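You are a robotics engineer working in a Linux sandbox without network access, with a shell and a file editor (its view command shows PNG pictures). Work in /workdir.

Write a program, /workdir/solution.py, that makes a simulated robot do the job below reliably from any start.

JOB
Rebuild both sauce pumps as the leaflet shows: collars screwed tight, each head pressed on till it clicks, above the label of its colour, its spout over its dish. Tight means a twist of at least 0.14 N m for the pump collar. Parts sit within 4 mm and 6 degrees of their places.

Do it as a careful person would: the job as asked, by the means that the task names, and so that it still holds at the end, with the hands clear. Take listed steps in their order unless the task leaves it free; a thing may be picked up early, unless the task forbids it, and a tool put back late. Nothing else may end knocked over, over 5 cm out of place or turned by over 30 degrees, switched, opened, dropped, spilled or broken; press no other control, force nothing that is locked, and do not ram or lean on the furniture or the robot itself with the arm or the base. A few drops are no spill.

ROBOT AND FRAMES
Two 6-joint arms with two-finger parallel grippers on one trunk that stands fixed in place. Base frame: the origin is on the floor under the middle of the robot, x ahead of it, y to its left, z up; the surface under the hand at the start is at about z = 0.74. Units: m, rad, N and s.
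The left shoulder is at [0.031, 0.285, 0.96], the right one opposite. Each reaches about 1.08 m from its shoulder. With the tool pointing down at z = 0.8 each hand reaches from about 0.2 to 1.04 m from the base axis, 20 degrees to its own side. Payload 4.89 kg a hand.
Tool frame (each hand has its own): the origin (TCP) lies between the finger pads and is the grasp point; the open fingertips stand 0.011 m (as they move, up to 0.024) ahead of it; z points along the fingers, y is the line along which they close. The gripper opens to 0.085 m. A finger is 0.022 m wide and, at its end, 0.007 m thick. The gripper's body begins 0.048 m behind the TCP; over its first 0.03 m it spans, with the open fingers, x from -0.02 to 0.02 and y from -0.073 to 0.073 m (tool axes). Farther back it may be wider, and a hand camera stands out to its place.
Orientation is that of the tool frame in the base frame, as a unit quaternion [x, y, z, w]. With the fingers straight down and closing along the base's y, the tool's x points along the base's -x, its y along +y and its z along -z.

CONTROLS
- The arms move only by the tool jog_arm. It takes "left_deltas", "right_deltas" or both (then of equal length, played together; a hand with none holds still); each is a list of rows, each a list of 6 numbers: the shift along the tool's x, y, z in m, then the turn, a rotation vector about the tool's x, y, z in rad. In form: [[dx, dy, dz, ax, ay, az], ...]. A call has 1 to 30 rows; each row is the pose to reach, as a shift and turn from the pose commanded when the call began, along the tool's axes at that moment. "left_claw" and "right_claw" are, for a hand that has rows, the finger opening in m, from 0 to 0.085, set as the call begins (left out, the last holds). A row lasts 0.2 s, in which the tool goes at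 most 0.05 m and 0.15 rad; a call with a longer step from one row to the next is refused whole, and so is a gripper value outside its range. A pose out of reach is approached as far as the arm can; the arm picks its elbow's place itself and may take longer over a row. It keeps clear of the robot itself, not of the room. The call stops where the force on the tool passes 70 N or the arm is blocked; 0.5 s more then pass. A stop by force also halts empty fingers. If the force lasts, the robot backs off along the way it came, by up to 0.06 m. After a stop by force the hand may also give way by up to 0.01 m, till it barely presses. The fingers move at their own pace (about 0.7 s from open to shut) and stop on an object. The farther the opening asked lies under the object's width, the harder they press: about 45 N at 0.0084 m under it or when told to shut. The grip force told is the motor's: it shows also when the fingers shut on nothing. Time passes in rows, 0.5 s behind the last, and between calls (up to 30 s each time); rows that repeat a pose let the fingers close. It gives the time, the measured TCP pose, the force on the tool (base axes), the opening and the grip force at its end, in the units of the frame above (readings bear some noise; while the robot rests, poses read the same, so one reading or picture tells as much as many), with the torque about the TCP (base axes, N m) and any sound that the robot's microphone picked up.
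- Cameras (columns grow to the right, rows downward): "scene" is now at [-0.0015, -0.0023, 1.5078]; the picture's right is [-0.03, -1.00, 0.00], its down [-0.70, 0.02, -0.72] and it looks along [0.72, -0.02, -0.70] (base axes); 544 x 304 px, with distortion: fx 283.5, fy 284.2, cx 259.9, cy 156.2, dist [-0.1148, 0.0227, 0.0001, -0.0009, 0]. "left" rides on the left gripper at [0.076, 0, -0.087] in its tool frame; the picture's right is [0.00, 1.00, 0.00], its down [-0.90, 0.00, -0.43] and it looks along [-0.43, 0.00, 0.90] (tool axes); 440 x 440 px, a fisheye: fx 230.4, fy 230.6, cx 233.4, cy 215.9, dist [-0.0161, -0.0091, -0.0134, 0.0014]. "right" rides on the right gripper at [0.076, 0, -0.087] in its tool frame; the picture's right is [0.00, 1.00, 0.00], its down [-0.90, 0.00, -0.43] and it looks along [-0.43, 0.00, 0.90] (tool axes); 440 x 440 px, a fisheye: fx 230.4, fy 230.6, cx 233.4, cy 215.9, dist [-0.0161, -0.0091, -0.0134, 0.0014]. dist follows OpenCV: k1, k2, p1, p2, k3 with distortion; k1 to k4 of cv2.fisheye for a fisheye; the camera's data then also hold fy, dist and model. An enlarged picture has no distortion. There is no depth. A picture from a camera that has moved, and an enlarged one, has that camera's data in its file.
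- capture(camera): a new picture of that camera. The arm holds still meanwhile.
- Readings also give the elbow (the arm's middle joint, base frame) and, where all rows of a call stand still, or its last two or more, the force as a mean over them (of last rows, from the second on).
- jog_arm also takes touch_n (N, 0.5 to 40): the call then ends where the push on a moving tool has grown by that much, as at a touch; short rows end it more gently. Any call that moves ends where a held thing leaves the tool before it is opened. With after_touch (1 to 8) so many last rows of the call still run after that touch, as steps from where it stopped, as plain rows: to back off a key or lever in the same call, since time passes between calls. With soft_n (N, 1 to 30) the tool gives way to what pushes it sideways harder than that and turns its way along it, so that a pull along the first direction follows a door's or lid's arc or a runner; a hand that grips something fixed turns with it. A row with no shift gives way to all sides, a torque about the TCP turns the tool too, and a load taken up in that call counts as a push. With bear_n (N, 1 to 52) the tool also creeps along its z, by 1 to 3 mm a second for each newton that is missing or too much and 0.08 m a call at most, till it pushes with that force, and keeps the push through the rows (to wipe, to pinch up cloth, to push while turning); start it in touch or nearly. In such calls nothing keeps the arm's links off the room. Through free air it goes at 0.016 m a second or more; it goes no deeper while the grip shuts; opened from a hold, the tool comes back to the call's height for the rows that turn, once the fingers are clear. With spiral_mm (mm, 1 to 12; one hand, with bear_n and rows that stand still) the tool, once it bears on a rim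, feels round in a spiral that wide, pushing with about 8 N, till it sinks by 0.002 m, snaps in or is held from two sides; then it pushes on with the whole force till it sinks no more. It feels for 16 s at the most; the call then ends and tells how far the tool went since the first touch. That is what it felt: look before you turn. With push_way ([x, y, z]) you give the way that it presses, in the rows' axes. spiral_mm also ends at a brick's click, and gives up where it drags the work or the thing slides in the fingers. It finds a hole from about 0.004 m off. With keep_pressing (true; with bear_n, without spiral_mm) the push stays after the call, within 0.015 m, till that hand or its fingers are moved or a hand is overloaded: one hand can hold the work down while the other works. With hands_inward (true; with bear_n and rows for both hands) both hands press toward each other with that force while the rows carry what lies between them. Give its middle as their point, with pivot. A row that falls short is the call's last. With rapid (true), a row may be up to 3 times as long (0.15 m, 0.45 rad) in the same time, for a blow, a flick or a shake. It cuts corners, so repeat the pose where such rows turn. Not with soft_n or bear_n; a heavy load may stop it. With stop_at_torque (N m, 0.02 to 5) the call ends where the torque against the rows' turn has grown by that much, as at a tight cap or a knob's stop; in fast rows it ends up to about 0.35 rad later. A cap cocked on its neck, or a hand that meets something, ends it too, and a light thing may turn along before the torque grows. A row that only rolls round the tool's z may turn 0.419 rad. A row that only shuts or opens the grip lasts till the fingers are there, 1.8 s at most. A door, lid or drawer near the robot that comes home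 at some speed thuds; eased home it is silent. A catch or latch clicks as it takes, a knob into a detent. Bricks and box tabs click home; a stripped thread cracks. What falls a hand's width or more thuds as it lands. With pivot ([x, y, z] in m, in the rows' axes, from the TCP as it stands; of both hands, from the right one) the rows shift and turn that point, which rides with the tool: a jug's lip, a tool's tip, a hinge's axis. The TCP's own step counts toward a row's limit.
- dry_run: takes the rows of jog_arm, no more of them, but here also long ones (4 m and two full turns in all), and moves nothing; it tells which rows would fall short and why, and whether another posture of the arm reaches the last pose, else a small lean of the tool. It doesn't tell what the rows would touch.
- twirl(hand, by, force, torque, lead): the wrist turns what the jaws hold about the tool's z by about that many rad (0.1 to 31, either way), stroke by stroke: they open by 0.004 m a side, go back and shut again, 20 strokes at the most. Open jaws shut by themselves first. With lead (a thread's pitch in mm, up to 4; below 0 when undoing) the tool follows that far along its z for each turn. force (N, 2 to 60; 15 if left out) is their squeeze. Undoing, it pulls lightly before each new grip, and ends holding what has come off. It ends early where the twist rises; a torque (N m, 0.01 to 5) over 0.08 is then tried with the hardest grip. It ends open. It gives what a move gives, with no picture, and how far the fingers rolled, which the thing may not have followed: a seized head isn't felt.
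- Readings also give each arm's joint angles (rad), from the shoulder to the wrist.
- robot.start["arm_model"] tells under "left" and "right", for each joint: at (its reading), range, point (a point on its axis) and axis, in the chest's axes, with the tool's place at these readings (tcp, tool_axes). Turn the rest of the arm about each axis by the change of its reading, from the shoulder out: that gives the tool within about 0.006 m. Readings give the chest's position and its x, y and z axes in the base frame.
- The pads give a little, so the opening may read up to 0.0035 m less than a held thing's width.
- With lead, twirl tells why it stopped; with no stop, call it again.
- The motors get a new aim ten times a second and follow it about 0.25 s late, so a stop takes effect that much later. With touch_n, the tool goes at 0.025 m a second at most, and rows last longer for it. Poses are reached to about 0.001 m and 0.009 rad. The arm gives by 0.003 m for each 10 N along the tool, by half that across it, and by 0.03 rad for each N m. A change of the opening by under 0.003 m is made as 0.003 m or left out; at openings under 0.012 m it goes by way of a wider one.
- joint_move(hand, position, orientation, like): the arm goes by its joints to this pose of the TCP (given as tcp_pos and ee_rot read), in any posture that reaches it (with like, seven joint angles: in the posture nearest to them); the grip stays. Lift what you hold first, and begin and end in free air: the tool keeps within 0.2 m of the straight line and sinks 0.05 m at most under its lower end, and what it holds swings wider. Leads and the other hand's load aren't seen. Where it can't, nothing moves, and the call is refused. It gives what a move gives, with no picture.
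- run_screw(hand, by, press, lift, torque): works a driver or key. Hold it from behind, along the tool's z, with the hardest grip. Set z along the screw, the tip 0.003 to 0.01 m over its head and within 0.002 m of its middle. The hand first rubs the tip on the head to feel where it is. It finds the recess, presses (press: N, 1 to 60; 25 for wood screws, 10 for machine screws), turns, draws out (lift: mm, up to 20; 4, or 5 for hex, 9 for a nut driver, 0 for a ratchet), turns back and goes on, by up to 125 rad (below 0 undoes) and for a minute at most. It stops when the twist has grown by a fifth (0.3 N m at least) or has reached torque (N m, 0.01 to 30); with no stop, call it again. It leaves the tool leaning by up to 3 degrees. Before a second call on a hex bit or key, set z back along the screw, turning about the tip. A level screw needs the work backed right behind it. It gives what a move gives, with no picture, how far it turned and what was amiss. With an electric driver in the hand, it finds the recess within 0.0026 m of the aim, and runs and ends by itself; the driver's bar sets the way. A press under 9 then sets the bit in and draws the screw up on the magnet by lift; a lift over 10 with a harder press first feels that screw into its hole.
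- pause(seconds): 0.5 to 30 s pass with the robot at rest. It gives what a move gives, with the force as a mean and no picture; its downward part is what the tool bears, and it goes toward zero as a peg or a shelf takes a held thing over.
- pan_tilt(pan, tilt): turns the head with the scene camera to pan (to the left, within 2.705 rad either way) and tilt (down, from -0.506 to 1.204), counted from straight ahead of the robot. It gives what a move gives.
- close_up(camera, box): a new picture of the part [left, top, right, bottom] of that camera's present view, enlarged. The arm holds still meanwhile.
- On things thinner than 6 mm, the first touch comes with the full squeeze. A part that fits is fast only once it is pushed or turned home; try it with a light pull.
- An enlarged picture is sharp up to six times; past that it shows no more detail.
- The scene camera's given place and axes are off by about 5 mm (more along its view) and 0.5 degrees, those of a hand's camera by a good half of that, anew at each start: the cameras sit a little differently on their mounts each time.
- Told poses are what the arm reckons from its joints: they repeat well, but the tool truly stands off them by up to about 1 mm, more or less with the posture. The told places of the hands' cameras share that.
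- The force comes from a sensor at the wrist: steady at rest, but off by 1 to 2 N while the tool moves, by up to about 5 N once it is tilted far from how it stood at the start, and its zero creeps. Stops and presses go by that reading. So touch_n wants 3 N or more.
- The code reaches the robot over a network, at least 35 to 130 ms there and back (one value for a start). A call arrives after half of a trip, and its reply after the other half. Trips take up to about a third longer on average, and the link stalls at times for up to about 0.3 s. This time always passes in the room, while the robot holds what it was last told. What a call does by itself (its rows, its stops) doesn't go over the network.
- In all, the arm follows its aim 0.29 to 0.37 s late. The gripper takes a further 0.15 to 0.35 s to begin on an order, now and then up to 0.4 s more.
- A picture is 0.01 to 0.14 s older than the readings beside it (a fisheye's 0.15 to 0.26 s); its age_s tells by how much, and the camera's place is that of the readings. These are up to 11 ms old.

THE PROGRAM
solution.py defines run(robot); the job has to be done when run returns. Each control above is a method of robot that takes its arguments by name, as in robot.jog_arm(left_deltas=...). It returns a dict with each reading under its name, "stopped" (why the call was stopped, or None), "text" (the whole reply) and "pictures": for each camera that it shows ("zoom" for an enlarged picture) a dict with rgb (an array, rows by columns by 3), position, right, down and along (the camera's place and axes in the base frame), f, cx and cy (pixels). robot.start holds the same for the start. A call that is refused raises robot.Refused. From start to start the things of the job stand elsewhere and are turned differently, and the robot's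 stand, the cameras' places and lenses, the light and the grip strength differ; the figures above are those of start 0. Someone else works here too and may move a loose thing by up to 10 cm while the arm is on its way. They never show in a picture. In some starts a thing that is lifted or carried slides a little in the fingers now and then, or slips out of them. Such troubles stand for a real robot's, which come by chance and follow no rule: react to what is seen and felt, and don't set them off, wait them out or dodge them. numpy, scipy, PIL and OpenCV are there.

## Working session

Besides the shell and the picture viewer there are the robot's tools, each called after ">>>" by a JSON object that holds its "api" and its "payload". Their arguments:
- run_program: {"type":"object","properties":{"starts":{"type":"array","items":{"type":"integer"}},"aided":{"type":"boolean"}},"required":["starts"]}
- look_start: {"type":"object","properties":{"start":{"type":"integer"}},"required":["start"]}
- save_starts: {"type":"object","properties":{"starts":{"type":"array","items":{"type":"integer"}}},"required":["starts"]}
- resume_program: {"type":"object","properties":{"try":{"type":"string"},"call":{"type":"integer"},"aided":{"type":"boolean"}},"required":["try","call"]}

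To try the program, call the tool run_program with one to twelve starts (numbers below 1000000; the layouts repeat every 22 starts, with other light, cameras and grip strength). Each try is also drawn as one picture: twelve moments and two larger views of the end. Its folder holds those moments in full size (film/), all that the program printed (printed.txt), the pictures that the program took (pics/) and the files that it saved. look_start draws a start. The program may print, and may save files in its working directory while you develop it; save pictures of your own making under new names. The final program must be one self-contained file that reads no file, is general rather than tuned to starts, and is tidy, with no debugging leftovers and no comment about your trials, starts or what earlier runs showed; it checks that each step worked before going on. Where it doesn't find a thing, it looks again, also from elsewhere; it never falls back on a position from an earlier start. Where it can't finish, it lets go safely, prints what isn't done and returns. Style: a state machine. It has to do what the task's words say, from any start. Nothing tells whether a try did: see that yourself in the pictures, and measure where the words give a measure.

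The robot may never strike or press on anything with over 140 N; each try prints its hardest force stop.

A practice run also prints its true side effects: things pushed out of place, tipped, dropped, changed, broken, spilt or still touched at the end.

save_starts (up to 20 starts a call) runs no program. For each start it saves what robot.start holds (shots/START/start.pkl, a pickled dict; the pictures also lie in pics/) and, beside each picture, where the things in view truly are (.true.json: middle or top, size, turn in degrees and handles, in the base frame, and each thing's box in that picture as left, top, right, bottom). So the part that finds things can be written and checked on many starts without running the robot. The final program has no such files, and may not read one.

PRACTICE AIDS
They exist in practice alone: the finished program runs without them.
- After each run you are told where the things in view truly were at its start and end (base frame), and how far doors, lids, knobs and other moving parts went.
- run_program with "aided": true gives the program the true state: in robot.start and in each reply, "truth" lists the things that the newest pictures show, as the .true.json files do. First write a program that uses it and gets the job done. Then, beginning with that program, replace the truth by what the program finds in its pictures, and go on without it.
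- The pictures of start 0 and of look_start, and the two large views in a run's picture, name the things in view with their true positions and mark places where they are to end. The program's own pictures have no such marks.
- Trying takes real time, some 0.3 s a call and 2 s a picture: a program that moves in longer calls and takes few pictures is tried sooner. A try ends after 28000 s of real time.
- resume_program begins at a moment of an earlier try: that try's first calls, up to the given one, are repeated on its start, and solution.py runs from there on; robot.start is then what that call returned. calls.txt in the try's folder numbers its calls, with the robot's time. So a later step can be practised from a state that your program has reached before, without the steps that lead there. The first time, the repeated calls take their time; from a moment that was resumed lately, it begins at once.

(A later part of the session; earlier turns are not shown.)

```bash
cd /workdir && sed -n 1,400p src/i_job.py
```

```text
# ---------------------------------------------------------------------------------------------
# The job
# ---------------------------------------------------------------------------------------------

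State = enum.Enum("State", "CALIBRATE SURVEY CHOOSE READ_LABELS APPROACH GRIP SLIDE CARRY AIM INSERT RELEASE "
                           "INSPECT TIGHTEN TURN PRESS RECOVER FINISH DONE")

GOOD_MATCH = 0.225
HOVER = 0.012
COLLAR_TORQUE = 0.22
THREAD_PITCH_MM = 3.0
PRESS_FORCES = (25.0, 40.0, 52.0, 60.0)
ARM_GIVE = 0.3 * MM
MOST_TROUBLES = 14
MOST_DETOURS = 10
NUDGES = np.array([(1.5, 0), (-3, 0), (4.5, 0), (-6, 0), (3, 1.5), (0, -3)]) * MM
MOUTHS = {"stand": (0.0, 0.13), "lid": (10.8 * MM, 0.085), "barrel": (122 * MM, 0.04), "piston": (89.3 * MM, 0.05)}
LABEL = oblong((-36, 36), (-11, 11), 0, 8)[:, :3]


class Job:
    """The state machine. Each state is a method that does one step and names the next state."""

    def __init__(self, robot):
        self.robot = robot
        self.hands = {name: Hand(robot, name) for name in HANDS}
        self.world = World()
        self.planner = Planner(self.world, {name: hand.arm for name, hand in self.hands.items()})
        self.plan, self.taken, self.fastening, self.sights = None, None, None, []
        self.calibrated, self.labels_read = False, False
        self.rounds, self.troubles, self.detours, self.tries = 0, 0, 0, Counter()

    def run(self):
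        state = State.CALIBRATE
        while state is not State.DONE:
            try:
                state = getattr(self, state.name.lower())()
            except (Trouble, self.robot.Refused) as trouble:
                self.complain(trouble)
                state = State.DONE if state is State.FINISH or self.troubles > 2 * MOST_TROUBLES else State.RECOVER
        missing = [str(seat) for seat in self.world.seats if not seat.done]
        print("Not done: " + ", ".join(missing) if missing else "Both pumps are rebuilt.")

    # Helpers

    def complain(self, trouble):
        print(f"Setback: {trouble}.")
        self.troubles += 1

    @property
    def hand(self):
        return self.hands[self.plan.hand]

    def again(self, state, limit, reason):
        """Repeat a state, unless that has been done too often for the present plan."""
        self.tries[state] += 1
        if self.tries[state] > limit:
            raise Trouble(reason)
        return state

    def cloud(self):
        return self.world.cloud(*[self.plan.thing] if self.taken else [])

    def route(self, hand, goal):
        way = hand.name, hand.tool, goal, hand.body(), self.cloud()
        carrying = self.taken and hand is self.hand and distance(hand.tool, goal) > 0.1
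        corners = carrying and self.planner.low_route(*way) or self.planner.route(*way)
        if corners is None:
            raise Trouble(f"the {hand.name} hand has no free way")
        hand.move(*corners)

    def park(self, hand):
        if not hand.is_at(park_pose(hand)):
            self.route(hand, park_pose(hand))

    def travel(self, hand, goal):
        for other in self.hands.values():
            if other is not hand:
                self.park(other)
        self.route(hand, goal)

    def sweep(self, stop):
        """Bring both hands to one of the survey's stops and tell the points that they look at."""
        stops = {hand: survey_stops(hand, self.rounds)[stop] for hand in self.hands.values()}
        stopped = jog({hand: hand.path([tool], 0.07, 0.25) for hand, (_, tool) in stops.items()}, rapid=True)["stopped"]
        if stopped:
            raise Trouble(f"the arms were stopped: {stopped}")
        return [(hand, target) for hand, (target, _) in stops.items()]

    def look_from(self, eye, target, points, hands):
        """A picture from a given place, by the first of the hands that gets there."""
        for hand in hands:
            tool = self.planner.viewpoint(hand, eye, target)
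            if tool is not None:
                self.travel(hand, tool)
                return hand.look(points)
        return None

    def look_round(self, stand):
        """Views from above of what may lie on, beside or behind the stand."""
        views = []
        for dx, dy in ((0.15, 0.1), (0.15, -0.1), (-0.05, -0.15), (-0.05, 0.15)):
            target = np.array([*stand.centre()[:2] + (dx, dy), TABLE])
            hands = sorted(self.hands.values(), key=lambda hand: length(hand.arm.base - target))
            views.append(self.look_from(target + 0.4 * UP, target - (dx / 2, dy / 2, 0), place(pose(target), circle(170, 0, 8)[:, :3]), hands))
        return [view for view in views if view]

    def find_again(self, thing, rise=0.0, fallen=False):
        """Fit a thing from where the hand is, and from other places too if it has fallen or does not show well."""
        hand, skin, things = self.hand, thing.skin(), self.world.things
        play, rise = 4 * MM, max(rise / 2, 1.5 * MM)
        near = skin[length(skin - hand.tool[:3, 3]) < 0.16]
        views = [hand.look(near if len(near) else skin)]
        fit = locate(thing, views, things, play, rise, fallen)
        towards = unit((hand.arm.base - thing.centre()) * (1, 1, 0))
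        for bearing in (0.8, -0.8):
            if fit.match < GOOD_MATCH or fallen and len(views) < 2:
                eye = thing.centre() + place(turn_z(bearing), towards) * 0.08 + UP * (0.2 + thing.kind.radius)
                view = self.look_from(eye, thing.centre(), skin, [hand])
                if view:
                    views.append(view)
                    fit = locate(thing, views, things, 1.5 * play, 2 * rise, fallen)
                    if fit.match < GOOD_MATCH:
                        fit = locate(thing, [view], things, 1.5 * play, 2 * rise, fallen)
        if fit.match < GOOD_MATCH:
            self.world.doubt(thing)
            raise Trouble(f"the {thing.kind.name} is not where it was")
        return fit.pose

    def take_grasp(self, grasp):
        self.plan = self.plan._replace(grasp=grasp)
        self.hand.load = self.plan.thing.shape.solids.moved(inverse(grasp.tool))

    def held_pose(self):
        return self.hand.tool @ inverse(self.plan.grasp.tool)

    def grips(self):
        return -5 * MM < self.hand.width - self.plan.grasp.width < 4 * MM

    def check_grip(self):
        if not self.grips():
            raise Trouble(f"the {self.plan.thing.kind.name} is not in the fingers")

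    def let_go(self):
        reply = self.hand.set_opening(self.plan.grasp.opening)
        self.hand.load, self.taken = NOTHING, None
        return reply

    def hover(self):
        """The tool pose that holds the part just above its goal."""
        plan = self.plan
        return at_height(plan.goal, (plan.seat.entry if plan.seat else plan.goal[2, 3] + 0.01) + HOVER) @ plan.grasp.tool

    def guide(self):
        """The thing that shows the way into the seat, the pose of its mouth, and how much of it to look at."""
        seat = self.plan.seat
        thing = seat.guide.part if seat.guide else self.world.stand
        height, span = MOUTHS[thing.kind.name]
        return thing, thing.pose @ (lift(height) if seat.guide else seat.offset), span

    def sight_pose(self):
        """A pose near the hover from which the camera sees much of the guide, past the part in the hand."""
        hand, (thing, mouth, span) = self.hand, self.guide()
        points = place(thing.pose, thing.shape.edges[:, :3])
        points = points[length(points - mouth[:3, 3]) < span] + MM * UP
        fixed = solids_of(self.world.others(self.plan.thing), mouth[:3, 3], span).grown(-MM)
        hover, cloud, options = self.hover(), self.cloud(), []
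        for x, y, z in itertools.product((-0.06, -0.03, 0, 0.03, 0.06), (-0.06, -0.03, 0, 0.03, 0.06), (0.01, 0.04)):
            tool = pose((x, y, z)) @ hover
            camera = tool @ hand.mount
            shown = ~(fixed + (hand.fingers() + hand.load).moved(tool).grown(2 * MM)).hide(camera[:3, 3], points)
            shown &= unit(local(camera, points))[:, 2] > 0.75
            used = sum(length(view.eye - camera[:3, 3]) < 0.035 for view in self.sights)
            options.append((2 * length((x, y, z)) + used - shown.mean(), tool, points[shown]))
        for _, tool, shown in sorted(options, key=lambda option: option[0]):
            if len(shown) and self.planner.is_clear(hand.name, [tool], hand.body(), cloud, 8 * MM):
                return tool, shown
        raise Trouble(f"there is no view of the {thing.kind.name}")

    def measure_grasp(self, view):
        """Fit the part in the fingers: as it was taken, or else slid along the pads and swung between them."""
        hand, grasp, kind = self.hand, copy.copy(self.plan.grasp), self.plan.thing.kind
        pivot = hand.tool @ lift(fingertips(grasp.width) - 8 * MM)
        spin = 0.008 if kind.period == ROUND or kind.name == "lid" else 0.04
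        best, needed = None, GOOD_MATCH
        for play, swing in ((0.7 * MM, 0.004), (2.5 * MM, 0.05), (6 * MM, 0.2)):
            fit = fit_kind(kind, hand.tool @ inverse(self.taken.tool), [view], (play, 0.3 * MM, play, 0.006, swing, spin),
                           pivot, NOTHING, max(3 * MM, 2.5 * play))
            if fit.match >= needed:
                best, needed = fit, fit.match + 0.08
        if best:
            grasp.tool = inverse(best.pose) @ hand.tool
            self.take_grasp(grasp)

    def measure_guide(self):
        """Fit the guide to the sights taken and set the goal over its mouth; False if it does not show."""
        thing, mouth, span = self.guide()
        around = solids_of(self.world.others(thing, self.plan.thing), mouth[:3, 3], span)
        sway = 0.03 if thing.kind.name == "piston" else 0.003
        spin = 0.0 if thing.kind.period == ROUND else 0.03
        guess = turned_about(mouth[:3, 3], between(thing.pose[:3, 2], UP)) @ thing.pose
        guess = at_height(guess, self.plan.seat.guide.height if self.plan.seat.guide else TABLE)
        fit = Fit(thing.shape, guess, self.sights, (2.5 * MM, 2.5 * MM, 0.7 * MM, sway, sway, spin), mouth, around)
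        if fit.match < GOOD_MATCH:
            return False
        if thing is self.world.stand:
            self.world.move_stand(fit.pose)
        thing.pose = fit.pose
        plan, mouth = self.plan, self.guide()[1]
        keyed = thing if plan.thing.kind.name == "barrel" else self.world.stand
        twist = wrap(heading(keyed.pose) - heading(plan.goal), plan.thing.kind.period) if plan.thing.kind.period else 0.0
        self.plan = plan._replace(goal=pose((*mouth[:2, 3], plan.seat.height)) @ turn_z(heading(plan.goal) + twist))
        return True

    # States

    def calibrate(self):
        """Find each camera's true place on its hand from the edges of the open fingers."""
        views = {hand: [] for hand in self.hands.values()}
        for stop in (1, 0):
            for hand, _ in self.sweep(stop):
                if hand.width < WIDE_OPEN - MM:
                    hand.set_opening(WIDE_OPEN)
                for side in (1, -1):
                    views[hand].append(View(hand.picture(place(hand.tool, PAD_EDGES[:, :3] * (1, side, 1)), 0.015), hand.mount))
        self.rounds += 1
        for hand in views:
            rough = Fit(OPEN_PADS, np.eye(4), views[hand], (3 * MM, 3 * MM, 4 * MM, 0.005, 0.005, 0.005), hand.mount, reach=10 * MM)
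            fine = Fit(OPEN_PADS, rough.pose, views[hand], (3 * MM, 3 * MM, 4 * MM, 0.015, 0.015, 0.015), reach=1.5 * MM)
            if fine.match < GOOD_MATCH:
                raise Trouble(f"the {hand.name} camera does not show its fingers well")
            hand.mount = inverse(fine.pose) @ hand.mount
        self.calibrated, self.rounds = True, 0
        return State.SURVEY

    def survey(self):
        """Look over the whole table and find all that is not yet in its seat."""
        world = self.world
        for hand in self.hands.values() if world.things else ():
            self.park(hand)
        views = [hand.look(target[None], 0.185) for stop in range(8) for hand, target in self.sweep(stop)]
        self.rounds += 1
        views += self.look_round(world.stand) if world.fallen else []
        search = Search(views, (0.5, -0.78), (1.3, 0.78))
        world.top = search.table_top()
        known = []
        if world.seated():
            fit = locate(world.stand, views, world.things, 3 * MM)
            found = [fit] if fit.match >= GOOD_MATCH else search.find(KINDS["stand"], [], 1, world)
            if not found:
                raise Trouble("the stand is not to be seen")
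            world.move_stand(found[0].pose)
            known = [world.stand, *world.seated()]
        for kind in KINDS.values():
            number = kind.number - sum(thing.kind is kind for thing in known)
            known += search.find(kind, known, number, world) if number else []
        if not any(thing.kind.name == "stand" for thing in known):
            raise Trouble("the stand is not to be seen")
        world.things = known
        return State.CHOOSE

    def choose(self):
        """Decide on the next move, in the order of the leaflet."""
        world, planner = self.world, self.planner
        waiting = [seat for seat in world.seats if not seat.done]
        if not waiting or self.troubles > MOST_TROUBLES:
            return State.FINISH
        waiting = [seat for seat in waiting if seat.step == waiting[0].step]
        loose = [seat for seat in waiting if seat.part]
        if not planner.works_at(world.stand.pose) and not world.seated():
            self.plan = planner.stand_move()
        elif not self.labels_read:
            return State.READ_LABELS
        else:
            self.plan = planner.fastening(loose[0]) if loose else planner.next_move(waiting)
        if self.plan is None:
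            world.doubt(*(part for part in world.loose() if part.kind is waiting[0].kind))
            world.fallen.update(seat.kind for seat in waiting)
            raise Trouble(f"there is no way to fit the {waiting[0]}")
        self.detours = 0 if self.plan.seat else self.detours + 1
        if self.detours > MOST_DETOURS:
            self.setback(f"the {waiting[0]} comes no nearer to its place")
        self.fastening = self.plan.thing if loose else None
        self.tries.clear()
        return State.APPROACH

    def read_labels(self):
        """Look at the stand's front and give the red head to the pump with the red label."""
        stand = self.world.stand
        labels = {side: place(stand.pose @ pose(np.array([56 * side, -31, 75]) * MM) @ turn_x(QUARTER), LABEL) for side in (1, -1)}
        hands = sorted(self.hands.values(), key=lambda hand: length(hand.arm.base - stand.centre()))
        for eye in place(stand.pose, [(x, y, 0.34) for y in (-0.16, -0.12, -0.09) for x in (0, 0.06, -0.06)]):
            view = self.look_from(eye, stand.centre(), stand.skin(), hands)
            if view:
                fit = locate(stand, [view], self.world.things, 4 * MM)
                if fit.match < GOOD_MATCH:
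                    raise Trouble("the stand is not where it was")
                self.world.move_stand(fit.pose)
                redness = {side: np.median(view.sample(view.image, points[None])[0] @ (1, -1, 0)) for side, points in labels.items()}
                if abs(redness[1] - redness[-1]) > 0.3:
                    for seat in (seat for seat in self.world.seats if seat.step == HEAD_STEP):
                        seat.kind = KINDS["red head" if redness[seat.side] > redness[-seat.side] else "cream head"]
                    self.labels_read = True
                    return State.CHOOSE
        raise Trouble("the labels cannot be read")

    def approach(self):
        """Stop short of the thing and measure its place from there."""
        plan, hand = self.plan, self.hand
        if hand.width > plan.grasp.opening + 3 * MM:
            hand.set_opening(plan.grasp.opening)
        self.travel(hand, backed(plan.thing.pose @ plan.grasp.tool))
        if hand.width < plan.grasp.opening - 2 * MM:
            hand.set_opening(plan.grasp.opening)
        found = self.find_again(plan.thing, fallen=plan.thing.kind in self.world.fallen and plan.thing in self.world.loose())
        if plan.thing is self.world.stand:
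            self.world.move_stand(found)
        plan.thing.pose = found
        if self.planner.picker(plan.thing).cost(plan.hand, plan.grasp) == math.inf:
            return State.CHOOSE
        if distance(hand.tool, backed(found @ plan.grasp.tool)) > 0.015:
            self.route(hand, backed(found @ plan.grasp.tool))
        return State.GRIP

    def spout_error(self):
        return wrap(heading(self.world.stand.pose) - heading(self.plan.thing.pose))

    def grip(self):
        """Feel down to the thing and close the fingers on it."""
        plan, hand = self.plan, self.hand
        tool = plan.thing.pose @ plan.grasp.tool
        if hand.feel(backed(tool), tool) and length(hand.tool[:3, 3] - tool[:3, 3]) > 2 * MM:
            hand.move(backed(hand.tool, 0.03))
            return self.again(State.APPROACH, 1, f"the fingers meet something near the {plan.thing.kind.name}")
        if plan.seat and plan.seat.part and plan.thing.kind.name == "collar":
            return State.TIGHTEN
        hand.set_opening(0.0)
        self.check_grip()
        if plan.thing is self.world.stand:
            return State.SLIDE
        if plan.seat and plan.seat.part:
            return State.TURN
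        self.taken = plan.grasp
        self.take_grasp(plan.grasp)
        hand.move(self.planner.lift_off(hand.name, hand.tool, hand.body(), self.cloud()))
        return State.CARRY

    def slide(self):
        """Pull the stand along the table."""
        hand, stand = self.hand, self.world.stand
        start, shift = hand.tool, (self.plan.goal[:3, 3] - stand.pose[:3, 3]) * (1, 1, 0)
        jog({hand: hand.path([pose(shift) @ start], 0.008)})
        self.world.move_stand(hand.tool @ inverse(start) @ stand.pose)
        self.let_go()
        hand.move(backed(hand.tool))
        return State.SURVEY

    def carry(self):
        """Bring the part near its goal and look at the seat."""
        self.check_grip()
        self.sights = []
        if self.plan.seat:
            self.sight()
        return State.AIM

    def sight(self):
        hand = self.hand
        for _ in range(3):
            tool, points = self.sight_pose()
            self.travel(hand, tool)
            self.check_grip()
            self.sights.append(hand.look(points))
            self.sights[-1].blockers += hand.load.moved(hand.tool)
            if self.measure_guide():
                return
        raise Trouble(f"the place for the {self.plan.seat} is not to be seen")

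    def aim(self):
        """Hold the part over its goal and measure how it sits in the fingers."""
        hand = self.hand
        self.travel(hand, self.hover())
        self.check_grip()
        points = place(self.held_pose(), self.plan.thing.shape.skin)
        view = hand.look(np.vstack([points, self.guide()[1][:3, 3]]) if self.plan.seat else points)
        self.measure_grasp(view)
        if self.plan.seat:
            view.blockers += hand.load.moved(hand.tool)
            self.sights = self.sights[:1] + [view]
            self.measure_guide()
        return State.INSERT if hand.is_at(self.hover()) else self.again(State.AIM, 4, "the part does not stay put in the fingers")

    def insert(self):
        """Lower the part until it rests, giving way to what pushes it aside."""
        plan, hand = self.plan, self.hand
        seat, rest = plan.seat, plan.goal[2, 3]
        height = let_go_height(seat, plan.goal, plan.goal @ plan.grasp.tool, plan.grasp.width) if seat else rest
        depth = height - 4 * MM if height == rest else height
        corners = [self.hover(), at_height(plan.goal, depth) @ plan.grasp.tool]
        before, nudges = hand.force, iter(NUDGES)
        across = unit(hand.tool[:3, 1] * (1, 1, 0))
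```

```bash
cd /workdir && sed -n 400,540p src/i_job.py
```

```text
        across = unit(hand.tool[:3, 1] * (1, 1, 0))
        for _ in range(len(NUDGES) + 1):
            hand.feel(*corners)
            self.check_grip()
            if self.held_pose()[2, 3] < height + (2.2 * MM if seat else 6 * MM):
                return State.PRESS if seat and seat.step == HEAD_STEP else State.RELEASE
            push = (hand.force - before) * (1, 1, 0)
            aside = pose(unit(push) * 0.7 * MM if length(push) > 1.0 else next(nudges, (0, 0)) @ np.array([np.cross(UP, across), across]))
            raised = lift(2 * MM) @ hand.tool
            corners = [raised, aside @ raised, aside @ lift(depth - self.held_pose()[2, 3]) @ hand.tool]
        hand.move(at_height(hand.tool, self.hover()[2, 3]))
        return self.again(State.CARRY, 2, f"the {plan.thing.kind.name} does not go down")

    def press(self):
        """Push the head down its rod, harder by stages, until it clicks."""
        hand, seat = self.hand, self.plan.seat
        rest, down = hand.force[2], -hand.tool[2, :3] * (0.67, 0.67, 1.0)

        def push(force):
            goal = hand.tool @ pose(down * ARM_GIVE * (force + rest - hand.force[2]))
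            return jog({hand: hand.path([goal], 2 * MM)})["text"]

        for force in PRESS_FORCES:
            if "snap" in push(force) or self.held_pose()[2, 3] < seat.home + MM:
                push(PRESS_FORCES[0])
                break
        push(1.0)
        return State.RELEASE

    def turn(self):
        """Turn a head that is on its rod until the spout is over the dish."""
        self.hand.move(turned_about(self.plan.thing.pose[:3, 3], turn_z(self.spout_error())) @ self.hand.tool)
        return State.PRESS

    def tighten(self):
        """Screw the collar down until it takes the twist; back it off if it binds too early."""
        hand, seat = self.hand, self.plan.seat
        if seat.fastened:
            hand.read(self.robot.twirl(hand=hand.name, by=-3.0, force=30.0, lead=-THREAD_PITCH_MM))
        seat.fastened = False
        for _ in range(3):
            if not seat.fastened:
                reply = self.robot.twirl(hand=hand.name, by=18.0, force=15.0, torque=COLLAR_TORQUE, lead=THREAD_PITCH_MM)
                hand.read(reply)
                seat.fastened = "torque asked" in (reply["stopped"] or "")
        seat.part.pose = at_height(seat.part.pose, seat.home)
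        hand.move(backed(hand.tool))
        return State.INSPECT

    def release(self):
        plan, hand = self.plan, self.hand
        falls = plan.thing.kind.name in IN_BORE or not self.grips()
        plan.thing.pose = at_height(self.held_pose(), plan.goal[2, 3]) if falls else self.held_pose()
        if plan.seat:
            plan.seat.part = plan.thing
        self.let_go()
        hand.move(backed(hand.tool))
        if is_upright(plan.goal):
            return State.INSPECT
        self.world.fallen.add(plan.thing.kind)
        return State.SURVEY

    def inspect(self):
        """See that the part has stayed where it was put, and whether it is home."""
        part, seat = self.plan.thing, self.plan.seat
        if seat is None:
            part.pose = self.find_again(part)
            return State.CHOOSE
        seat.part = None
        if part.kind.name in IN_BORE:
            if not self.shows_in_bore(seat):
                self.world.fallen.add(part.kind)
                raise Trouble(f"the {seat} is not in the barrel")
            seat.done = True
        else:
            part.pose = self.find_again(part, seat.height - seat.home)
            offset = local(self.world.stand.pose @ seat.offset, part.pose[:3, 3])
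            if length(offset[:2]) > 4 * MM or offset[2] > 3.5 * MM or lean(part.pose) > 0.09:
                return self.setback(f"the {seat} sits askew")
            seat.done = (part.pose[2, 3] < seat.home + 3.5 * MM and (seat.step != COLLAR_STEP or seat.fastened)
                         and (seat.step != HEAD_STEP or abs(self.spout_error()) < 0.065))
        seat.part = part
        if seat.done:
            self.troubles = 0
        return State.CHOOSE if seat.done or part is not self.fastening else self.setback(f"the {seat} is not home")

    def setback(self, reason):
        """Note a step that has to be done again, with another grasp."""
        self.complain(reason)
        self.planner.failures[self.plan.hand, self.plan.grasp] += 1
        return State.CHOOSE

    def shows_in_bore(self, seat):
        """Look down the barrel. Its floor is black; the ball lights up the middle and the spring then hides the rest."""
        mouth = seat.guide.part.pose @ lift(MOUTHS["barrel"][0])
        hands = sorted(self.hands.values(), key=lambda hand: hand is not self.hand)
        view = self.look_from(mouth[:3, 3] + 0.13 * UP, mouth[:3, 3], mouth[None, :3, 3], hands)
        if view is None:
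            raise Trouble("there is no view down the barrel")
        floor = pose((*mouth[:2, 3], TABLE + 45 * MM))
        middle, ring = (np.median(view.sample(view.image, place(floor, circle(radius, 0, 32)[None, :, :3]))) for radius in (4, 11))
        return (middle - ring > 0.35) == (seat.kind.name == "ball")

    def recover(self):
        """Empty the hand safely, then look at everything anew or give up."""
        if self.plan:
            plan, hand = self.plan, self.hand
            self.planner.failures[plan.hand, self.taken or plan.grasp] += 1
            hand.read(self.robot.pause(seconds=1.0))
            if self.taken and self.grips():
                self.tries[State.RECOVER] += 1
                if self.tries[State.RECOVER] <= 2:
                    self.tries = Counter({State.RECOVER: self.tries[State.RECOVER]})
                    held = Picker([plan.grasp], lambda name, _: 0.0 if name == plan.hand else math.inf)
                    elsewhere = self.planner.to_table(plan.thing, held) if self.tries[State.RECOVER] > 1 else None
                    self.plan = elsewhere or plan._replace(goal=plan.thing.pose, seat=None)
                    return State.CARRY
                hand.feel(lift(TABLE - hand.body().moved(hand.tool).bottom()) @ hand.tool, force=4.0)
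            if self.taken:
                self.world.fallen.add(plan.thing.kind)
                if plan.seat and length((self.held_pose() - plan.goal)[:2, 3]) < 0.01:
                    return State.RELEASE
            self.let_go()
            self.plan = None
            if hand.body().moved(hand.tool).gap(self.cloud(), 0.02) < 0.02:
                hand.move(backed(hand.tool))
        if self.troubles > MOST_TROUBLES:
            return State.FINISH
        return State.SURVEY if self.calibrated else State.CALIBRATE

    def finish(self):
        for hand in self.hands.values():
            self.park(hand)
        return State.DONE


def run(robot):
    Job(robot).run()
```

```bash
cd /workdir && cat src/g_plan.py
```

```text
# ---------------------------------------------------------------------------------------------
# How the parts are held and where they go
# ---------------------------------------------------------------------------------------------

class Grip(NamedTuple):
    """A place to hold a thing, in millimetres: the point between the pads, the width there, how
    far the fingertips pass that point, and the directions that the hand may face. The pads close
    across the thing's axis, or else on its two ends."""
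    point: tuple
    width: float
    bite: float
    spins: tuple = tuple(np.arange(24) * FULL / 24)
    cost: float = 0.0
    on_ends: bool = False


ACROSS_Y, ACROSS_X = (0.0, HALF), (QUARTER, -QUARTER)
FALLEN_ONLY = 1.0
HEAD_GRIPS = [Grip((0, 0, 38), 40, 7), Grip((0, 0, 41.5), 40, 5, cost=0.3), Grip((0, 0, 8), 22, 6, cost=FALLEN_ONLY),
              Grip((0, 0, 23), 46, 7, cost=FALLEN_ONLY, on_ends=True)]
GRIPS = {
    "stand": [Grip((0, y, 94), 20, 12, ACROSS_X) for y in (10, 36, 62)]
    + [Grip((x, y, 94), 9, 12, ACROSS_Y, 0.3) for x in (-56, -36, 36, 56) for y in (-26.5, 98.5)]
    + [Grip((x, y, 94), 10, 12, ACROSS_X, 0.3) for x in (-107, 107) for y in (15, 45)],
    "dish": [Grip((0, 0, 15), 52, 9), Grip((0, 0, 5), 48, 4, cost=FALLEN_ONLY)],
    "lid": [Grip((0, 0, 19.5), 48, 6.5, ACROSS_Y)] + [Grip((0, y, 19.5), 40, 6.5, ACROSS_X, 1.5) for y in (-21.5, 21.5)],
    "barrel": [Grip((0, 0, 110), 30, 12), Grip((0, 0, 114), 30, 8, cost=0.15), Grip((0, 0, 60), 31, 10, cost=FALLEN_ONLY)],
    "ball": [Grip((0, 0, 8), 16, 5.5)],
    "spring": [Grip((0, 0, 41), 22.5, 9), Grip((0, 0, 25), 50, 6, cost=FALLEN_ONLY, on_ends=True)],
    "piston": [Grip((0, 0, 75), 12, 13), Grip((0, 0, 45), 12, 8, cost=0.6)],
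    "collar": [Grip((0, 0, 10.5), 42, 7), Grip((0, 0, 5), 42, 4, cost=FALLEN_ONLY),
               Grip((0, 0, 8.7), 17.4, 8, cost=FALLEN_ONLY, on_ends=True)],
    "red head": HEAD_GRIPS,
    "cream head": HEAD_GRIPS,
}
FINGER_ROOM = 12 * MM
STAND_OFF = 0.05
RIM = 143 * MM
COLLAR_STEP, HEAD_STEP = 8, 9
IN_BORE = ("ball", "spring")
LIFT = 0.035


class Grasp:
    """A tool pose in a thing's frame: a grip, turned about the thing's axis and pitched about the closing line."""

    def __init__(self, kind, grip, spin, pitch, bite, slide):
        self.kind, self.pitch, self.width = kind, pitch, grip.width * MM
        self.opening = self.width + FINGER_ROOM
        self.pivot = pose(np.multiply(grip.point, MM)) @ turn_z(spin)
        self.tool = (self.pivot @ turn_y(pitch) @ POINTING_DOWN @ turn_z(QUARTER * grip.on_ends)
                     @ pose((slide * MM, 0, bite * MM - fingertips(self.width))))
        self.cost = grip.cost + 1.6 * abs(pitch) + 0.05 * abs(slide) + 0.1 * (grip.bite - bite)

    def fits(self):
        """Whether the fingers meet the thing with their pads alone."""
        skin = local(self.tool, self.kind.shape.skin)
        return gripper(self.opening).gap(skin, 2 * MM) > 1.5 * MM and gripper(self.width + 2 * MM).gap(skin, 2 * MM) > 0.2 * MM


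@functools.lru_cache(maxsize=None)
def grasps(kind, upright):
    """The grasps for a thing that stands, or for one that does not; cheapest first."""
    pitches = (0.17, 0.35, 0.52, 0.7, 0.87, 1.05) if upright else (0.35, 0.52, 0.7, 0.87, 1.05, 1.3, 1.57, 1.9, 2.2, 2.4, 2.6)
    grips = [grip for grip in GRIPS[kind.name] if grip.cost != FALLEN_ONLY or not upright]
    found = [Grasp(kind, grip, spin, sign * pitch, bite, slide) for grip in grips for spin in grip.spins
             for pitch in ((QUARTER,) if grip.on_ends else pitches) for sign in (1, -1)
             for bite, slide in ((grip.bite, 0), (grip.bite, 5), (grip.bite, -5), (4, 6), (4, -6))]
    found += [Grasp(kind, grip, spin, 0.0, grip.bite, 0) for grip in grips if not grip.on_ends for spin in grip.spins]
    return sorted(found, key=lambda grasp: grasp.cost)


class Seat:
    """Where a part belongs on the stand; heights are given in millimetres over the table.

    The part comes in from above at the entry and rests at the height; one that is screwed or
    pressed on goes down further, to its home. The guide is the seat whose part shows the way
    in. Without one the stand does.
    """

    def __init__(self, step, name, side, y, entry, height, home=None, guide=None):
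        self.step, self.kind, self.side, self.guide = step, KINDS[name], side, guide
        self.offset = pose(np.array([56 * side, y, height]) * MM)
        self.entry, self.height, self.home = (TABLE + level * MM for level in (entry, height, home or height))
        self.part, self.fastened, self.done = None, False, False

    def __str__(self):
        return f"{self.kind.name} of the {'right' if self.side > 0 else 'left'} pump"


def pump_seats(side):
    """One pump's seats, numbered by the leaflet's steps. The head's colour waits for the label."""
    lid = Seat(3, "lid", side, 36, 105, 98)
    barrel = Seat(4, "barrel", side, 36, 124, 21, guide=lid)
    piston = Seat(7, "piston", side, 36, 143, 95, guide=barrel)
    return [Seat(2, "dish", side, -66.5, 105, 12), lid, barrel, Seat(5, "ball", side, 36, 143, 27, guide=barrel),
            Seat(6, "spring", side, 36, 143, 45, guide=barrel), piston,
            Seat(COLLAR_STEP, "collar", side, 36, 184, 138, 130, piston), Seat(HEAD_STEP, "cream head", side, 36, 184, 177.5, 170, piston)]


class World:
    """What is known of the table top and the things on it. Fallen kinds may be found any way up."""

    def __init__(self):
        self.things, self.doubted, self.fallen, self.top = [], [], set(), None
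        self.seats = sorted(pump_seats(-1) + pump_seats(1), key=lambda seat: seat.step)

    @property
    def stand(self):
        return next(thing for thing in self.things if thing.kind.name == "stand")

    def seated(self):
        return [seat.part for seat in self.seats if seat.part]

    def loose(self):
        return [thing for thing in self.things if thing.kind.name in GRIPS and thing not in [self.stand, *self.seated()]]

    def others(self, *without):
        return [thing for thing in self.things if thing not in without]

    def cloud(self, *without):
        return np.concatenate([thing.skin() for thing in self.others(*without)] + [np.zeros((0, 3))])

    def hints(self, kind):
        """Poses that are worth a look for a kind: where it was last, and the free seats that it may have dropped into."""
        step = min((seat.step for seat in self.seats if not seat.done), default=None)
        return ([thing.pose for thing in self.loose() if thing.kind is kind]
                + [self.stand.pose @ seat.offset for seat in self.seats
                   if seat.kind is kind and seat.step == step and not seat.part and kind.name not in IN_BORE])

    def doubt(self, *things):
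        """Note things that were not as the search had them; if that happens again, they may lie any way up."""
        for thing in things:
            if any(other.kind is thing.kind for other in self.doubted):
                self.fallen.add(thing.kind)
            self.doubted.append(copy.copy(thing))

    def trust(self, thing):
        """A credit for turning up as it was seen before, a debit for where it was sought in vain."""
        seen, doubted = (sum(other.kind is thing.kind and length(other.centre() - thing.centre()) < 0.008
                             and abs(lean(other.pose) - lean(thing.pose)) < 0.5 for other in others)
                         for others in (self.things, self.doubted))
        return -0.08 * doubted if doubted else 0.04 * seen

    def move_stand(self, at):
        change = at @ inverse(self.stand.pose)
        for thing in [self.stand, *self.seated()]:
            thing.pose = rigid(change @ thing.pose)


# ---------------------------------------------------------------------------------------------
# Planning
# ---------------------------------------------------------------------------------------------

class Plan(NamedTuple):
    """Take a thing from where it is to a goal pose: in a seat, or else on the table."""
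    cost: float
    thing: Thing
    hand: str
    grasp: Grasp
    goal: np.ndarray
    seat: Seat = None


class Picker(NamedTuple):
    """The grasps on offer, cheapest first, and what each costs for a hand."""
    grasps: list
    cost: object


def backed(tool, distance=STAND_OFF):
    return tool @ lift(-distance)


def at_height(at, height):
    return lift(height - at[2, 3]) @ at


def distance(start, goal):
    """How far apart two poses are, with a turn counted by the arc at a finger's length."""
    return length(goal[:3, 3] - start[:3, 3]) + 0.1 * length(rotation_vector(inverse(start) @ goal))


def headings(period):
    return [turn_z(angle) for angle in np.arange(0, FULL - 0.01, period or FULL / 24)]


def let_go_height(seat, goal, tool, width):
    """The seat's height, unless the fingers have to stop above the barrel's rim."""
    if seat.guide is None or seat.guide.kind.name != "barrel":
        return seat.height
    return max(seat.height, TABLE + RIM + 2 * MM + goal[2, 3] - gripper(width).moved(tool).bottom())


class Planner:
    """Chooses grasps, places and routes that the arms can reach and that keep clear of things."""

    def __init__(self, world, arms):
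        self.world, self.arms = world, arms
        self.failures = Counter()

    def gap(self, hand, tool, body, cloud, limit):
        return (body.moved(tool) + self.arms[hand].links(tool)).gap(cloud, limit)

    def crowding(self, hand, tools, opening, cloud):
        """A cost for passing near things; infinite for touching them."""
        gap = 8 * MM
        for tool in tools:
            gap = min(gap, self.gap(hand, tool, gripper(opening) + CAMERA_BODY, cloud, gap))
            if gap < 1.4 * MM:
                return math.inf
        return 1.5 * (1 - gap / (8 * MM)) ** 2

    def stop_cost(self, hand, grasp, tool, floor, rise, cloud, flattest=0.4):
        """The cost of standing at a tool pose and of leaving it, both straight up and backwards."""
        if tool[2, 2] > -flattest:
            return math.inf
        cost = max(self.arms[hand].strain(at) for at in (tool, backed(tool), lift(rise) @ tool))
        headroom = (gripper(grasp.width) + CAMERA_BODY).moved(tool).bottom() - floor
        if cost == math.inf or headroom < MM or not grasp.fits:
            return math.inf
        cost += 0.5 * max(0.0, 0.8 + tool[2, 2]) + max(0.0, 2 - headroom / MM)
        tools = [tool, backed(tool, STAND_OFF / 2), backed(tool), lift(rise / 2) @ tool, lift(rise) @ tool]
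        return cost + self.crowding(hand, tools, grasp.opening, cloud)

    def picker(self, thing):
        """The ways to take hold of a thing where it is."""
        floor = thing.solids().bottom()
        cloud = self.world.cloud(thing)
        cloud = cloud[cloud[:, 2] > floor + 2 * MM]
        around = solids_of(self.world.others(thing), thing.centre(), 0.15)

        @functools.lru_cache(maxsize=None)
        def cost(hand, grasp):
            tool = thing.pose @ grasp.tool
            total = self.stop_cost(hand, grasp, tool, floor, LIFT, cloud)
            if total < math.inf:
                total += 2 * around.hide((backed(tool) @ CAMERA)[:3, 3], thing.skin()[::25] + 3 * MM * UP).mean()
            return grasp.cost + total + 0.5 * self.failures[hand, grasp]
        return Picker(grasps(thing.kind, is_upright(thing.pose)), cost)

    def carry(self, thing, picker, goals, seat=None, steepest=math.pi, bound=math.inf):
        """The cheapest way to take a thing to one of the goal poses."""
        cloud, known, best = self.world.cloud(thing), {}, None
        for grasp in picker.grasps:
            if grasp.cost + 0.2 >= bound:
                break
            for hand in HANDS if abs(grasp.pitch) <= steepest else ():
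                for goal in goals if picker.cost(hand, grasp) + 0.1 < bound else ():
                    tool = goal @ grasp.tool
                    key = hand, (np.round(tool, 4) + 0.0).tobytes()
                    if key not in known:
                        drop = let_go_height(seat, goal, tool, grasp.width) - goal[2, 3] if seat else 0.0
                        rise = seat.entry + 0.012 - goal[2, 3] - drop if seat else LIFT
                        known[key] = self.stop_cost(hand, grasp, lift(drop) @ tool, TABLE, rise, cloud)
                    if picker.cost(hand, grasp) + known[key] < bound:
                        bound = picker.cost(hand, grasp) + known[key]
                        best = Plan(bound, thing, hand, grasp, goal, seat)
        return best

    def to_seat(self, part, picker, seat, bound=math.inf):
        goals = [self.world.stand.pose @ seat.offset @ turn for turn in headings(part.kind.period)]
        return self.carry(part, picker, goals, seat, 0.4 if seat.kind.name in ("dish", "collar") else 0.55, bound)

    def spots(self, part, keep_clear, border=0.08):
        """Free places on the table, the roomiest and most central first, and clear of its edge if possible."""
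        grid = np.array([(x, y) for x in np.arange(0.56, 0.95, 0.015) for y in np.arange(-0.62, 0.62, 0.015)])
        room = cKDTree(np.concatenate([self.world.cloud(part), *keep_clear])[:, :2]).query(grid)[0]
        inside = np.array([inset(self.world.top, point) for point in grid])
        cost = (np.maximum(0.075 - room, 0) * 25 + np.maximum(border - inside, 0) * 15 + np.abs(grid[:, 1]) * 1.5
                + np.maximum(grid[:, 0] - 0.72, 0) * 4)
        chosen = []
        for index in np.argsort(cost):
            if room[index] > 0.036 and inside[index] > 0.035 and all(length(grid[index] - spot) > 0.06 for spot in chosen):
                chosen.append(grid[index])
        return chosen

    def to_table(self, part, picker, keep_clear=(), seats=(), may_lie=True):
        """Stand a part on the table, from where it can go to one of the seats; else lay it where it can be stood up."""
        cloud = np.concatenate([self.world.cloud(part), *keep_clear])
        if is_upside_down(part.pose):
            return self.turn_over(part, picker, cloud, self.spots(part, keep_clear, 0.13)[:8])
        standing = headings(ROUND)
        lying = pose((*-part.centre()[:2], -part.solids().bottom())) @ part.pose
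        lying = [turn_z(math.pi + angle - math.atan2(lying[1, 2], lying[0, 2])) @ lying for angle in (0, 0.5, -0.5, 1, -1)]
        spots = [spot for spot in self.spots(part, keep_clear, 0.08 if is_upright(part.pose) else 0.12)
                 if length(spot - part.pose[:2, 3]) > 0.04 or not is_upright(part.pose)][:14 if may_lie else 4]
        for rests in [standing] + [lying] * (may_lie and not is_upright(part.pose)):
            for spot in spots:
                goals = [goal for goal in (pose((*spot, TABLE)) @ rest for rest in rests)
                         if part.shape.solids.moved(goal).gap(cloud, 0.012) >= 0.012
                         and inset(self.world.top, place(goal, part.kind.centre)) > 0.03]
                plan = self.carry(part, picker, goals)
                if plan and (not seats or self.leads_on(plan, seats)):
                    return plan
        return None

    def turn_over(self, part, picker, cloud, spots):
        """Bring a part that is upside down so far round that it tips on to its foot or its side when let go."""
        picks = sorted(((picker.cost(hand, grasp), hand, grasp) for grasp in picker.grasps for hand in HANDS),
                       key=lambda pick: pick[0])
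        tilt, best = 0.95 if part.kind.period == ROUND else 1.4, None
        for spot in spots:
            for (cost, hand, grasp), turn in itertools.product(picks[:150], headings(ROUND)[::2]):
                goal = pose((*spot, 0)) @ turn @ turn_y(-math.copysign(tilt, grasp.pitch)) @ inverse(grasp.pivot)
                foot = part.shape.solids.moved(goal).bottom()
                fall = max(0.0, foot + 8 * MM - (gripper(grasp.opening) + CAMERA_BODY).moved(goal @ grasp.tool).bottom())
                goal, cost = lift(TABLE + fall - foot) @ goal, cost + 50 * fall
                if cost < (best.cost if best else math.inf) and part.shape.solids.moved(goal).gap(cloud, 0.02) >= 0.02:
                    cost += self.stop_cost(hand, grasp, goal @ grasp.tool, TABLE, LIFT, cloud, flattest=0.05)
                    if cost < (best.cost if best else math.inf):
                        best = Plan(cost, part, hand, grasp, goal)
            if best:
                return best
        return None

    def leads_on(self, plan, seats):
        """Whether a part could go on towards one of the seats from a plan's goal."""
        part, before = plan.thing, plan.thing.pose
        part.pose = plan.goal
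        picker = self.picker(part)
        onward = (any(self.to_seat(part, picker, seat, 3.0) for seat in seats)
                  or not is_upright(part.pose) and self.to_table(part, picker, seats=seats, may_lie=False))
        part.pose = before
        return bool(onward)

    def covers(self, part):
        """The loose things that hang over a part."""
        lifted = [part.solids().moved(lift(height)).grown(-MM) for height in (0.01, 0.025, 0.04)]
        return [other for other in self.world.loose() if other is not part
                and min(solids.gap(other.skin(), MM) for solids in lifted) < 0]

    def clear_away(self, parts, keep_clear):
        for part in parts:
            plan = None if self.covers(part) else self.to_table(part, self.picker(part), keep_clear)
            if plan:
                return plan
        covering = [other for part in parts for other in self.covers(part) if other not in parts]
        return self.clear_away(covering + parts, keep_clear) if covering else None

    def next_move(self, seats):
        """The best move towards filling one of the seats: direct, by way of the table, or clearing the way."""
        parts = [part for part in self.world.loose() if any(seat.kind is part.kind for seat in seats)]
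        for part in parts:
            if part.kind.name == "spring" and part.pose[:3, 2] @ unit(part.centre() * (1, 1, 0)) > 0.3:
                part.pose = part.pose @ turned_about(part.kind.centre, turn_y(HALF))
        pickers = {part: self.picker(part) for part in parts if not self.covers(part)}
        best = None
        for (part, picker), seat in itertools.product(pickers.items(), seats):
            if seat.kind is part.kind:
                best = self.to_seat(part, picker, seat, best.cost if best else 4.0) or best
        for part, picker in pickers.items():
            best = best or self.to_table(part, picker, seats=[seat for seat in seats if seat.kind is part.kind])
        for part in parts:
            near = [other for other in self.world.loose() if other is not part
                    and part.solids().gap(other.skin(), 0.1) < 0.1]
            near.sort(key=lambda other: (other not in self.covers(part), part.solids().gap(other.skin(), 0.1)))
            best = best or self.clear_away(near, [part.skin() + (dx, dy, 0) for dx in (-0.04, 0.04) for dy in (-0.04, 0.04)])
        return best

    def fastening(self, seat):
        """The easiest grasp on a part that sits in its seat; a collar is taken from straight above."""
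        picker = self.picker(seat.part)
        plans = [Plan(picker.cost(hand, grasp), seat.part, hand, grasp, seat.part.pose, seat)
                 for grasp in picker.grasps if abs(grasp.pitch) <= 0.55 * (seat.step == HEAD_STEP) for hand in HANDS]
        return min((plan for plan in plans if plan.cost < math.inf), key=lambda plan: plan.cost, default=None)

    def viewpoint(self, hand, eye, target):
        """The easiest tool pose that brings a hand's camera to the eye and the target into its view."""
        cloud, best = self.world.cloud(), None
        facing = pose(eye) @ between(-UP, target - eye) @ POINTING_DOWN
        for spin, ahead in itertools.product(np.arange(24) * FULL / 24, (0.0, 0.2, 0.4)):
            tool = facing @ turn_z(spin) @ turn_x(-ahead) @ inverse(hand.mount)
            cost = hand.arm.strain(tool) + 2 * (1 + tool[2, 2]) + 0.1 * length(rotation_vector(inverse(hand.tool) @ tool))
            if cost < (best[0] if best else math.inf) and self.is_clear(hand.name, [tool], hand.body(), cloud, 0.012):
                best = cost, tool

    def works_at(self, stand):
        """Whether some hand can point straight down at each dish and pump of a stand."""
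        stops = [(side * 56 * MM, y * MM, z * MM) for side in (1, -1) for y, z in ((-66.5, 145), (36, 232))]
        return all(any(arm.strain(pose(point) @ POINTING_DOWN, 0.36) < math.inf for arm in self.arms.values())
                   for point in place(stand, stops))

    def stand_move(self):
        """The shortest slide that brings the stand within reach, or first the removal of a part in its way."""
        stand, loose = self.world.stand, self.world.loose()
        block = box((-112, 112), (-103, 103), (0, 105))
        fixed = self.world.cloud(stand, *loose, *self.world.seated())
        shifts = [np.array([x, y, 0.0]) for x in np.arange(-0.24, 0.01, 0.01) for y in np.arange(-0.2, 0.201, 0.01)]
        options = []
        for shift in [shift for shift in sorted(shifts, key=length) if self.works_at(pose(shift) @ stand.pose)][:160:2]:
            swept = sum((block.moved(pose(shift * share) @ stand.pose) for share in (0.2, 0.4, 0.6, 0.8, 1)), NOTHING)
            if swept.gap(fixed, 0.01) >= min(0.01, block.moved(stand.pose).gap(fixed, 0.01)):
                blockers = [part for part in loose
                            if swept.gap(part.skin(), 0.012) < min(0.012, block.moved(stand.pose).gap(part.skin(), 0.012))]
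                options.append((length(shift) + 0.03 * len(blockers), shift, swept, blockers))
        picker = self.picker(stand)
        for _, shift, swept, blockers in sorted(options, key=lambda option: option[0])[:12]:
            def pull_cost(hand, grasp):
                lever = np.cross(place(stand.pose, grasp.pivot[:3, 3] - (0, 0.02, 0)) - stand.pose[:3, 3], unit(shift))[2]
                return picker.cost(hand, grasp) + 15 * abs(lever)
            plan = (self.clear_away(blockers, [swept.grown(0.02).skin(0.015)]) if blockers
                    else self.carry(stand, Picker(picker.grasps, pull_cost), [pose(shift) @ stand.pose], steepest=0.75))
            if plan:
                return plan
        return None

    def is_clear(self, hand, path, body, cloud, margin):
        return (all(self.arms[hand].strain(tool, 0.2) < math.inf for tool in path)
                and all(self.gap(hand, tool, body, cloud, margin) >= margin and body.moved(tool).bottom() > TABLE + margin
                        for tool in path))

    def slack(self, hand, tool, body, cloud):
        """The margin that can be asked for on the way to or from a tight place."""
        return min(4 * MM, self.gap(hand, tool, body, cloud, 5 * MM) - MM, body.moved(tool).bottom() - TABLE - MM)

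    def is_passable(self, hand, start, corners, goal, body, cloud, margin):
        """Whether the way through the corners keeps the margin, and its first and last leg what they can of it."""
        line = self.arms[hand].line
        across = corners[:1] + [tool for leg in zip(corners, corners[1:]) for tool in line(*leg, 0.03)]
        return (self.is_clear(hand, across, body, cloud, margin)
                and self.is_clear(hand, line(start, corners[0], 0.015), body, cloud, self.slack(hand, start, body, cloud))
                and self.is_clear(hand, line(corners[-1], goal, 0.015)[:-1], body, cloud, self.slack(hand, goal, body, cloud)))

    def route(self, hand, start, goal, body, cloud):
        """Corners of a way to the goal: straight if that is free, else up, across and down."""
        arm = self.arms[hand]
        slack = min(self.slack(hand, end, body, cloud) for end in (start, goal))
        margin = min(0.018, slack + 0.08 * max(0.0, distance(start, goal) - 0.03))
        if self.is_clear(hand, arm.line(start, goal, 0.02), body, cloud, margin):
            return [goal]
        vias = itertools.product(np.arange(0, 0.3, 0.03), (0, 0.04, 0.09, 0.16))
        for rise, pull in sorted(vias, key=lambda via: via[0] + 2 * via[1]):
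            corners = []
            for end in (start, goal):
                inward = unit((arm.base - end[:3, 3]) * (1, 1, 0))
                corner = at_height(end, max(start[2, 3], goal[2, 3]) + rise)
                corners.append(pose(inward * pull) @ corner if arm.solve(corner)[2] < 0.8 else corner)
            if self.is_passable(hand, start, corners, goal, body, cloud, 0.018):
                return corners + [goal]
        return None

    def lift_off(self, hand, tool, body, cloud):
        """Where to lift a load to: out of what it sits in, and inward if it is near the table's edge."""
        point, top = tool[:3, 3], self.world.top
        inward = unit(np.array([inset(top, point + step) - inset(top, point - step) for step in 0.05 * np.eye(3)]))
        slanted = pose(LIFT * UP + inward * np.clip(0.1 - inset(top, point), 0, 0.045)) @ tool
        if self.is_clear(hand, self.arms[hand].line(tool, slanted, 0.012), body, cloud, 4 * MM):
            return slanted
        lifted = [lift(height) @ tool for height in np.arange(LIFT, 0.15, 0.02)]
        return next((at for at in lifted if self.is_clear(hand, [at], body, cloud, 2 * MM)), lifted[0])

    def low_route(self, hand, start, goal, body, cloud):
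        """A way for a load that keeps it low and away from the table's edge, so that a slip does little harm."""
        straight = [start] + self.arms[hand].line(start, goal, 0.028)
        aside = np.cross(UP, unit((goal - start)[:3, 3] * (1, 1, 0)))
        best, least = None, math.inf
        for detour in (0.0, 0.05, -0.05, 0.1, -0.1, 0.16, -0.16):
            way = [pose(aside * detour * math.sin(angle)) @ tool
                   for tool, angle in zip(straight, np.linspace(0, math.pi, len(straight)))]
            way = [lift(TABLE + LIFT - body.moved(tool).bottom()) @ tool for tool in way]
            rises = [next((rise for rise in np.linspace(0, 0.54, 14) ** 2
                           if self.is_clear(hand, [lift(rise) @ tool], body, cloud, 0.014)), 1.0) for tool in way]
            rises = grey_closing(maximum_filter1d(rises, 3), 5)
            way = [lift(rise) @ tool for rise, tool in zip(rises, way)]
            points = np.array([tool[:3, 3] for tool in way])
            exposure = 1 + 4 * np.clip(1 - np.array([inset(self.world.top, point) for point in points]) / 0.15, 0, 2)
            risk = ((LIFT + rises) * exposure)[1:] @ (length(np.diff(points, axis=0)) + 0.005)
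            if risk < least and self.is_passable(hand, start, way, goal, body, cloud, 8 * MM):
                best, least = way + [goal], risk
        return best
```

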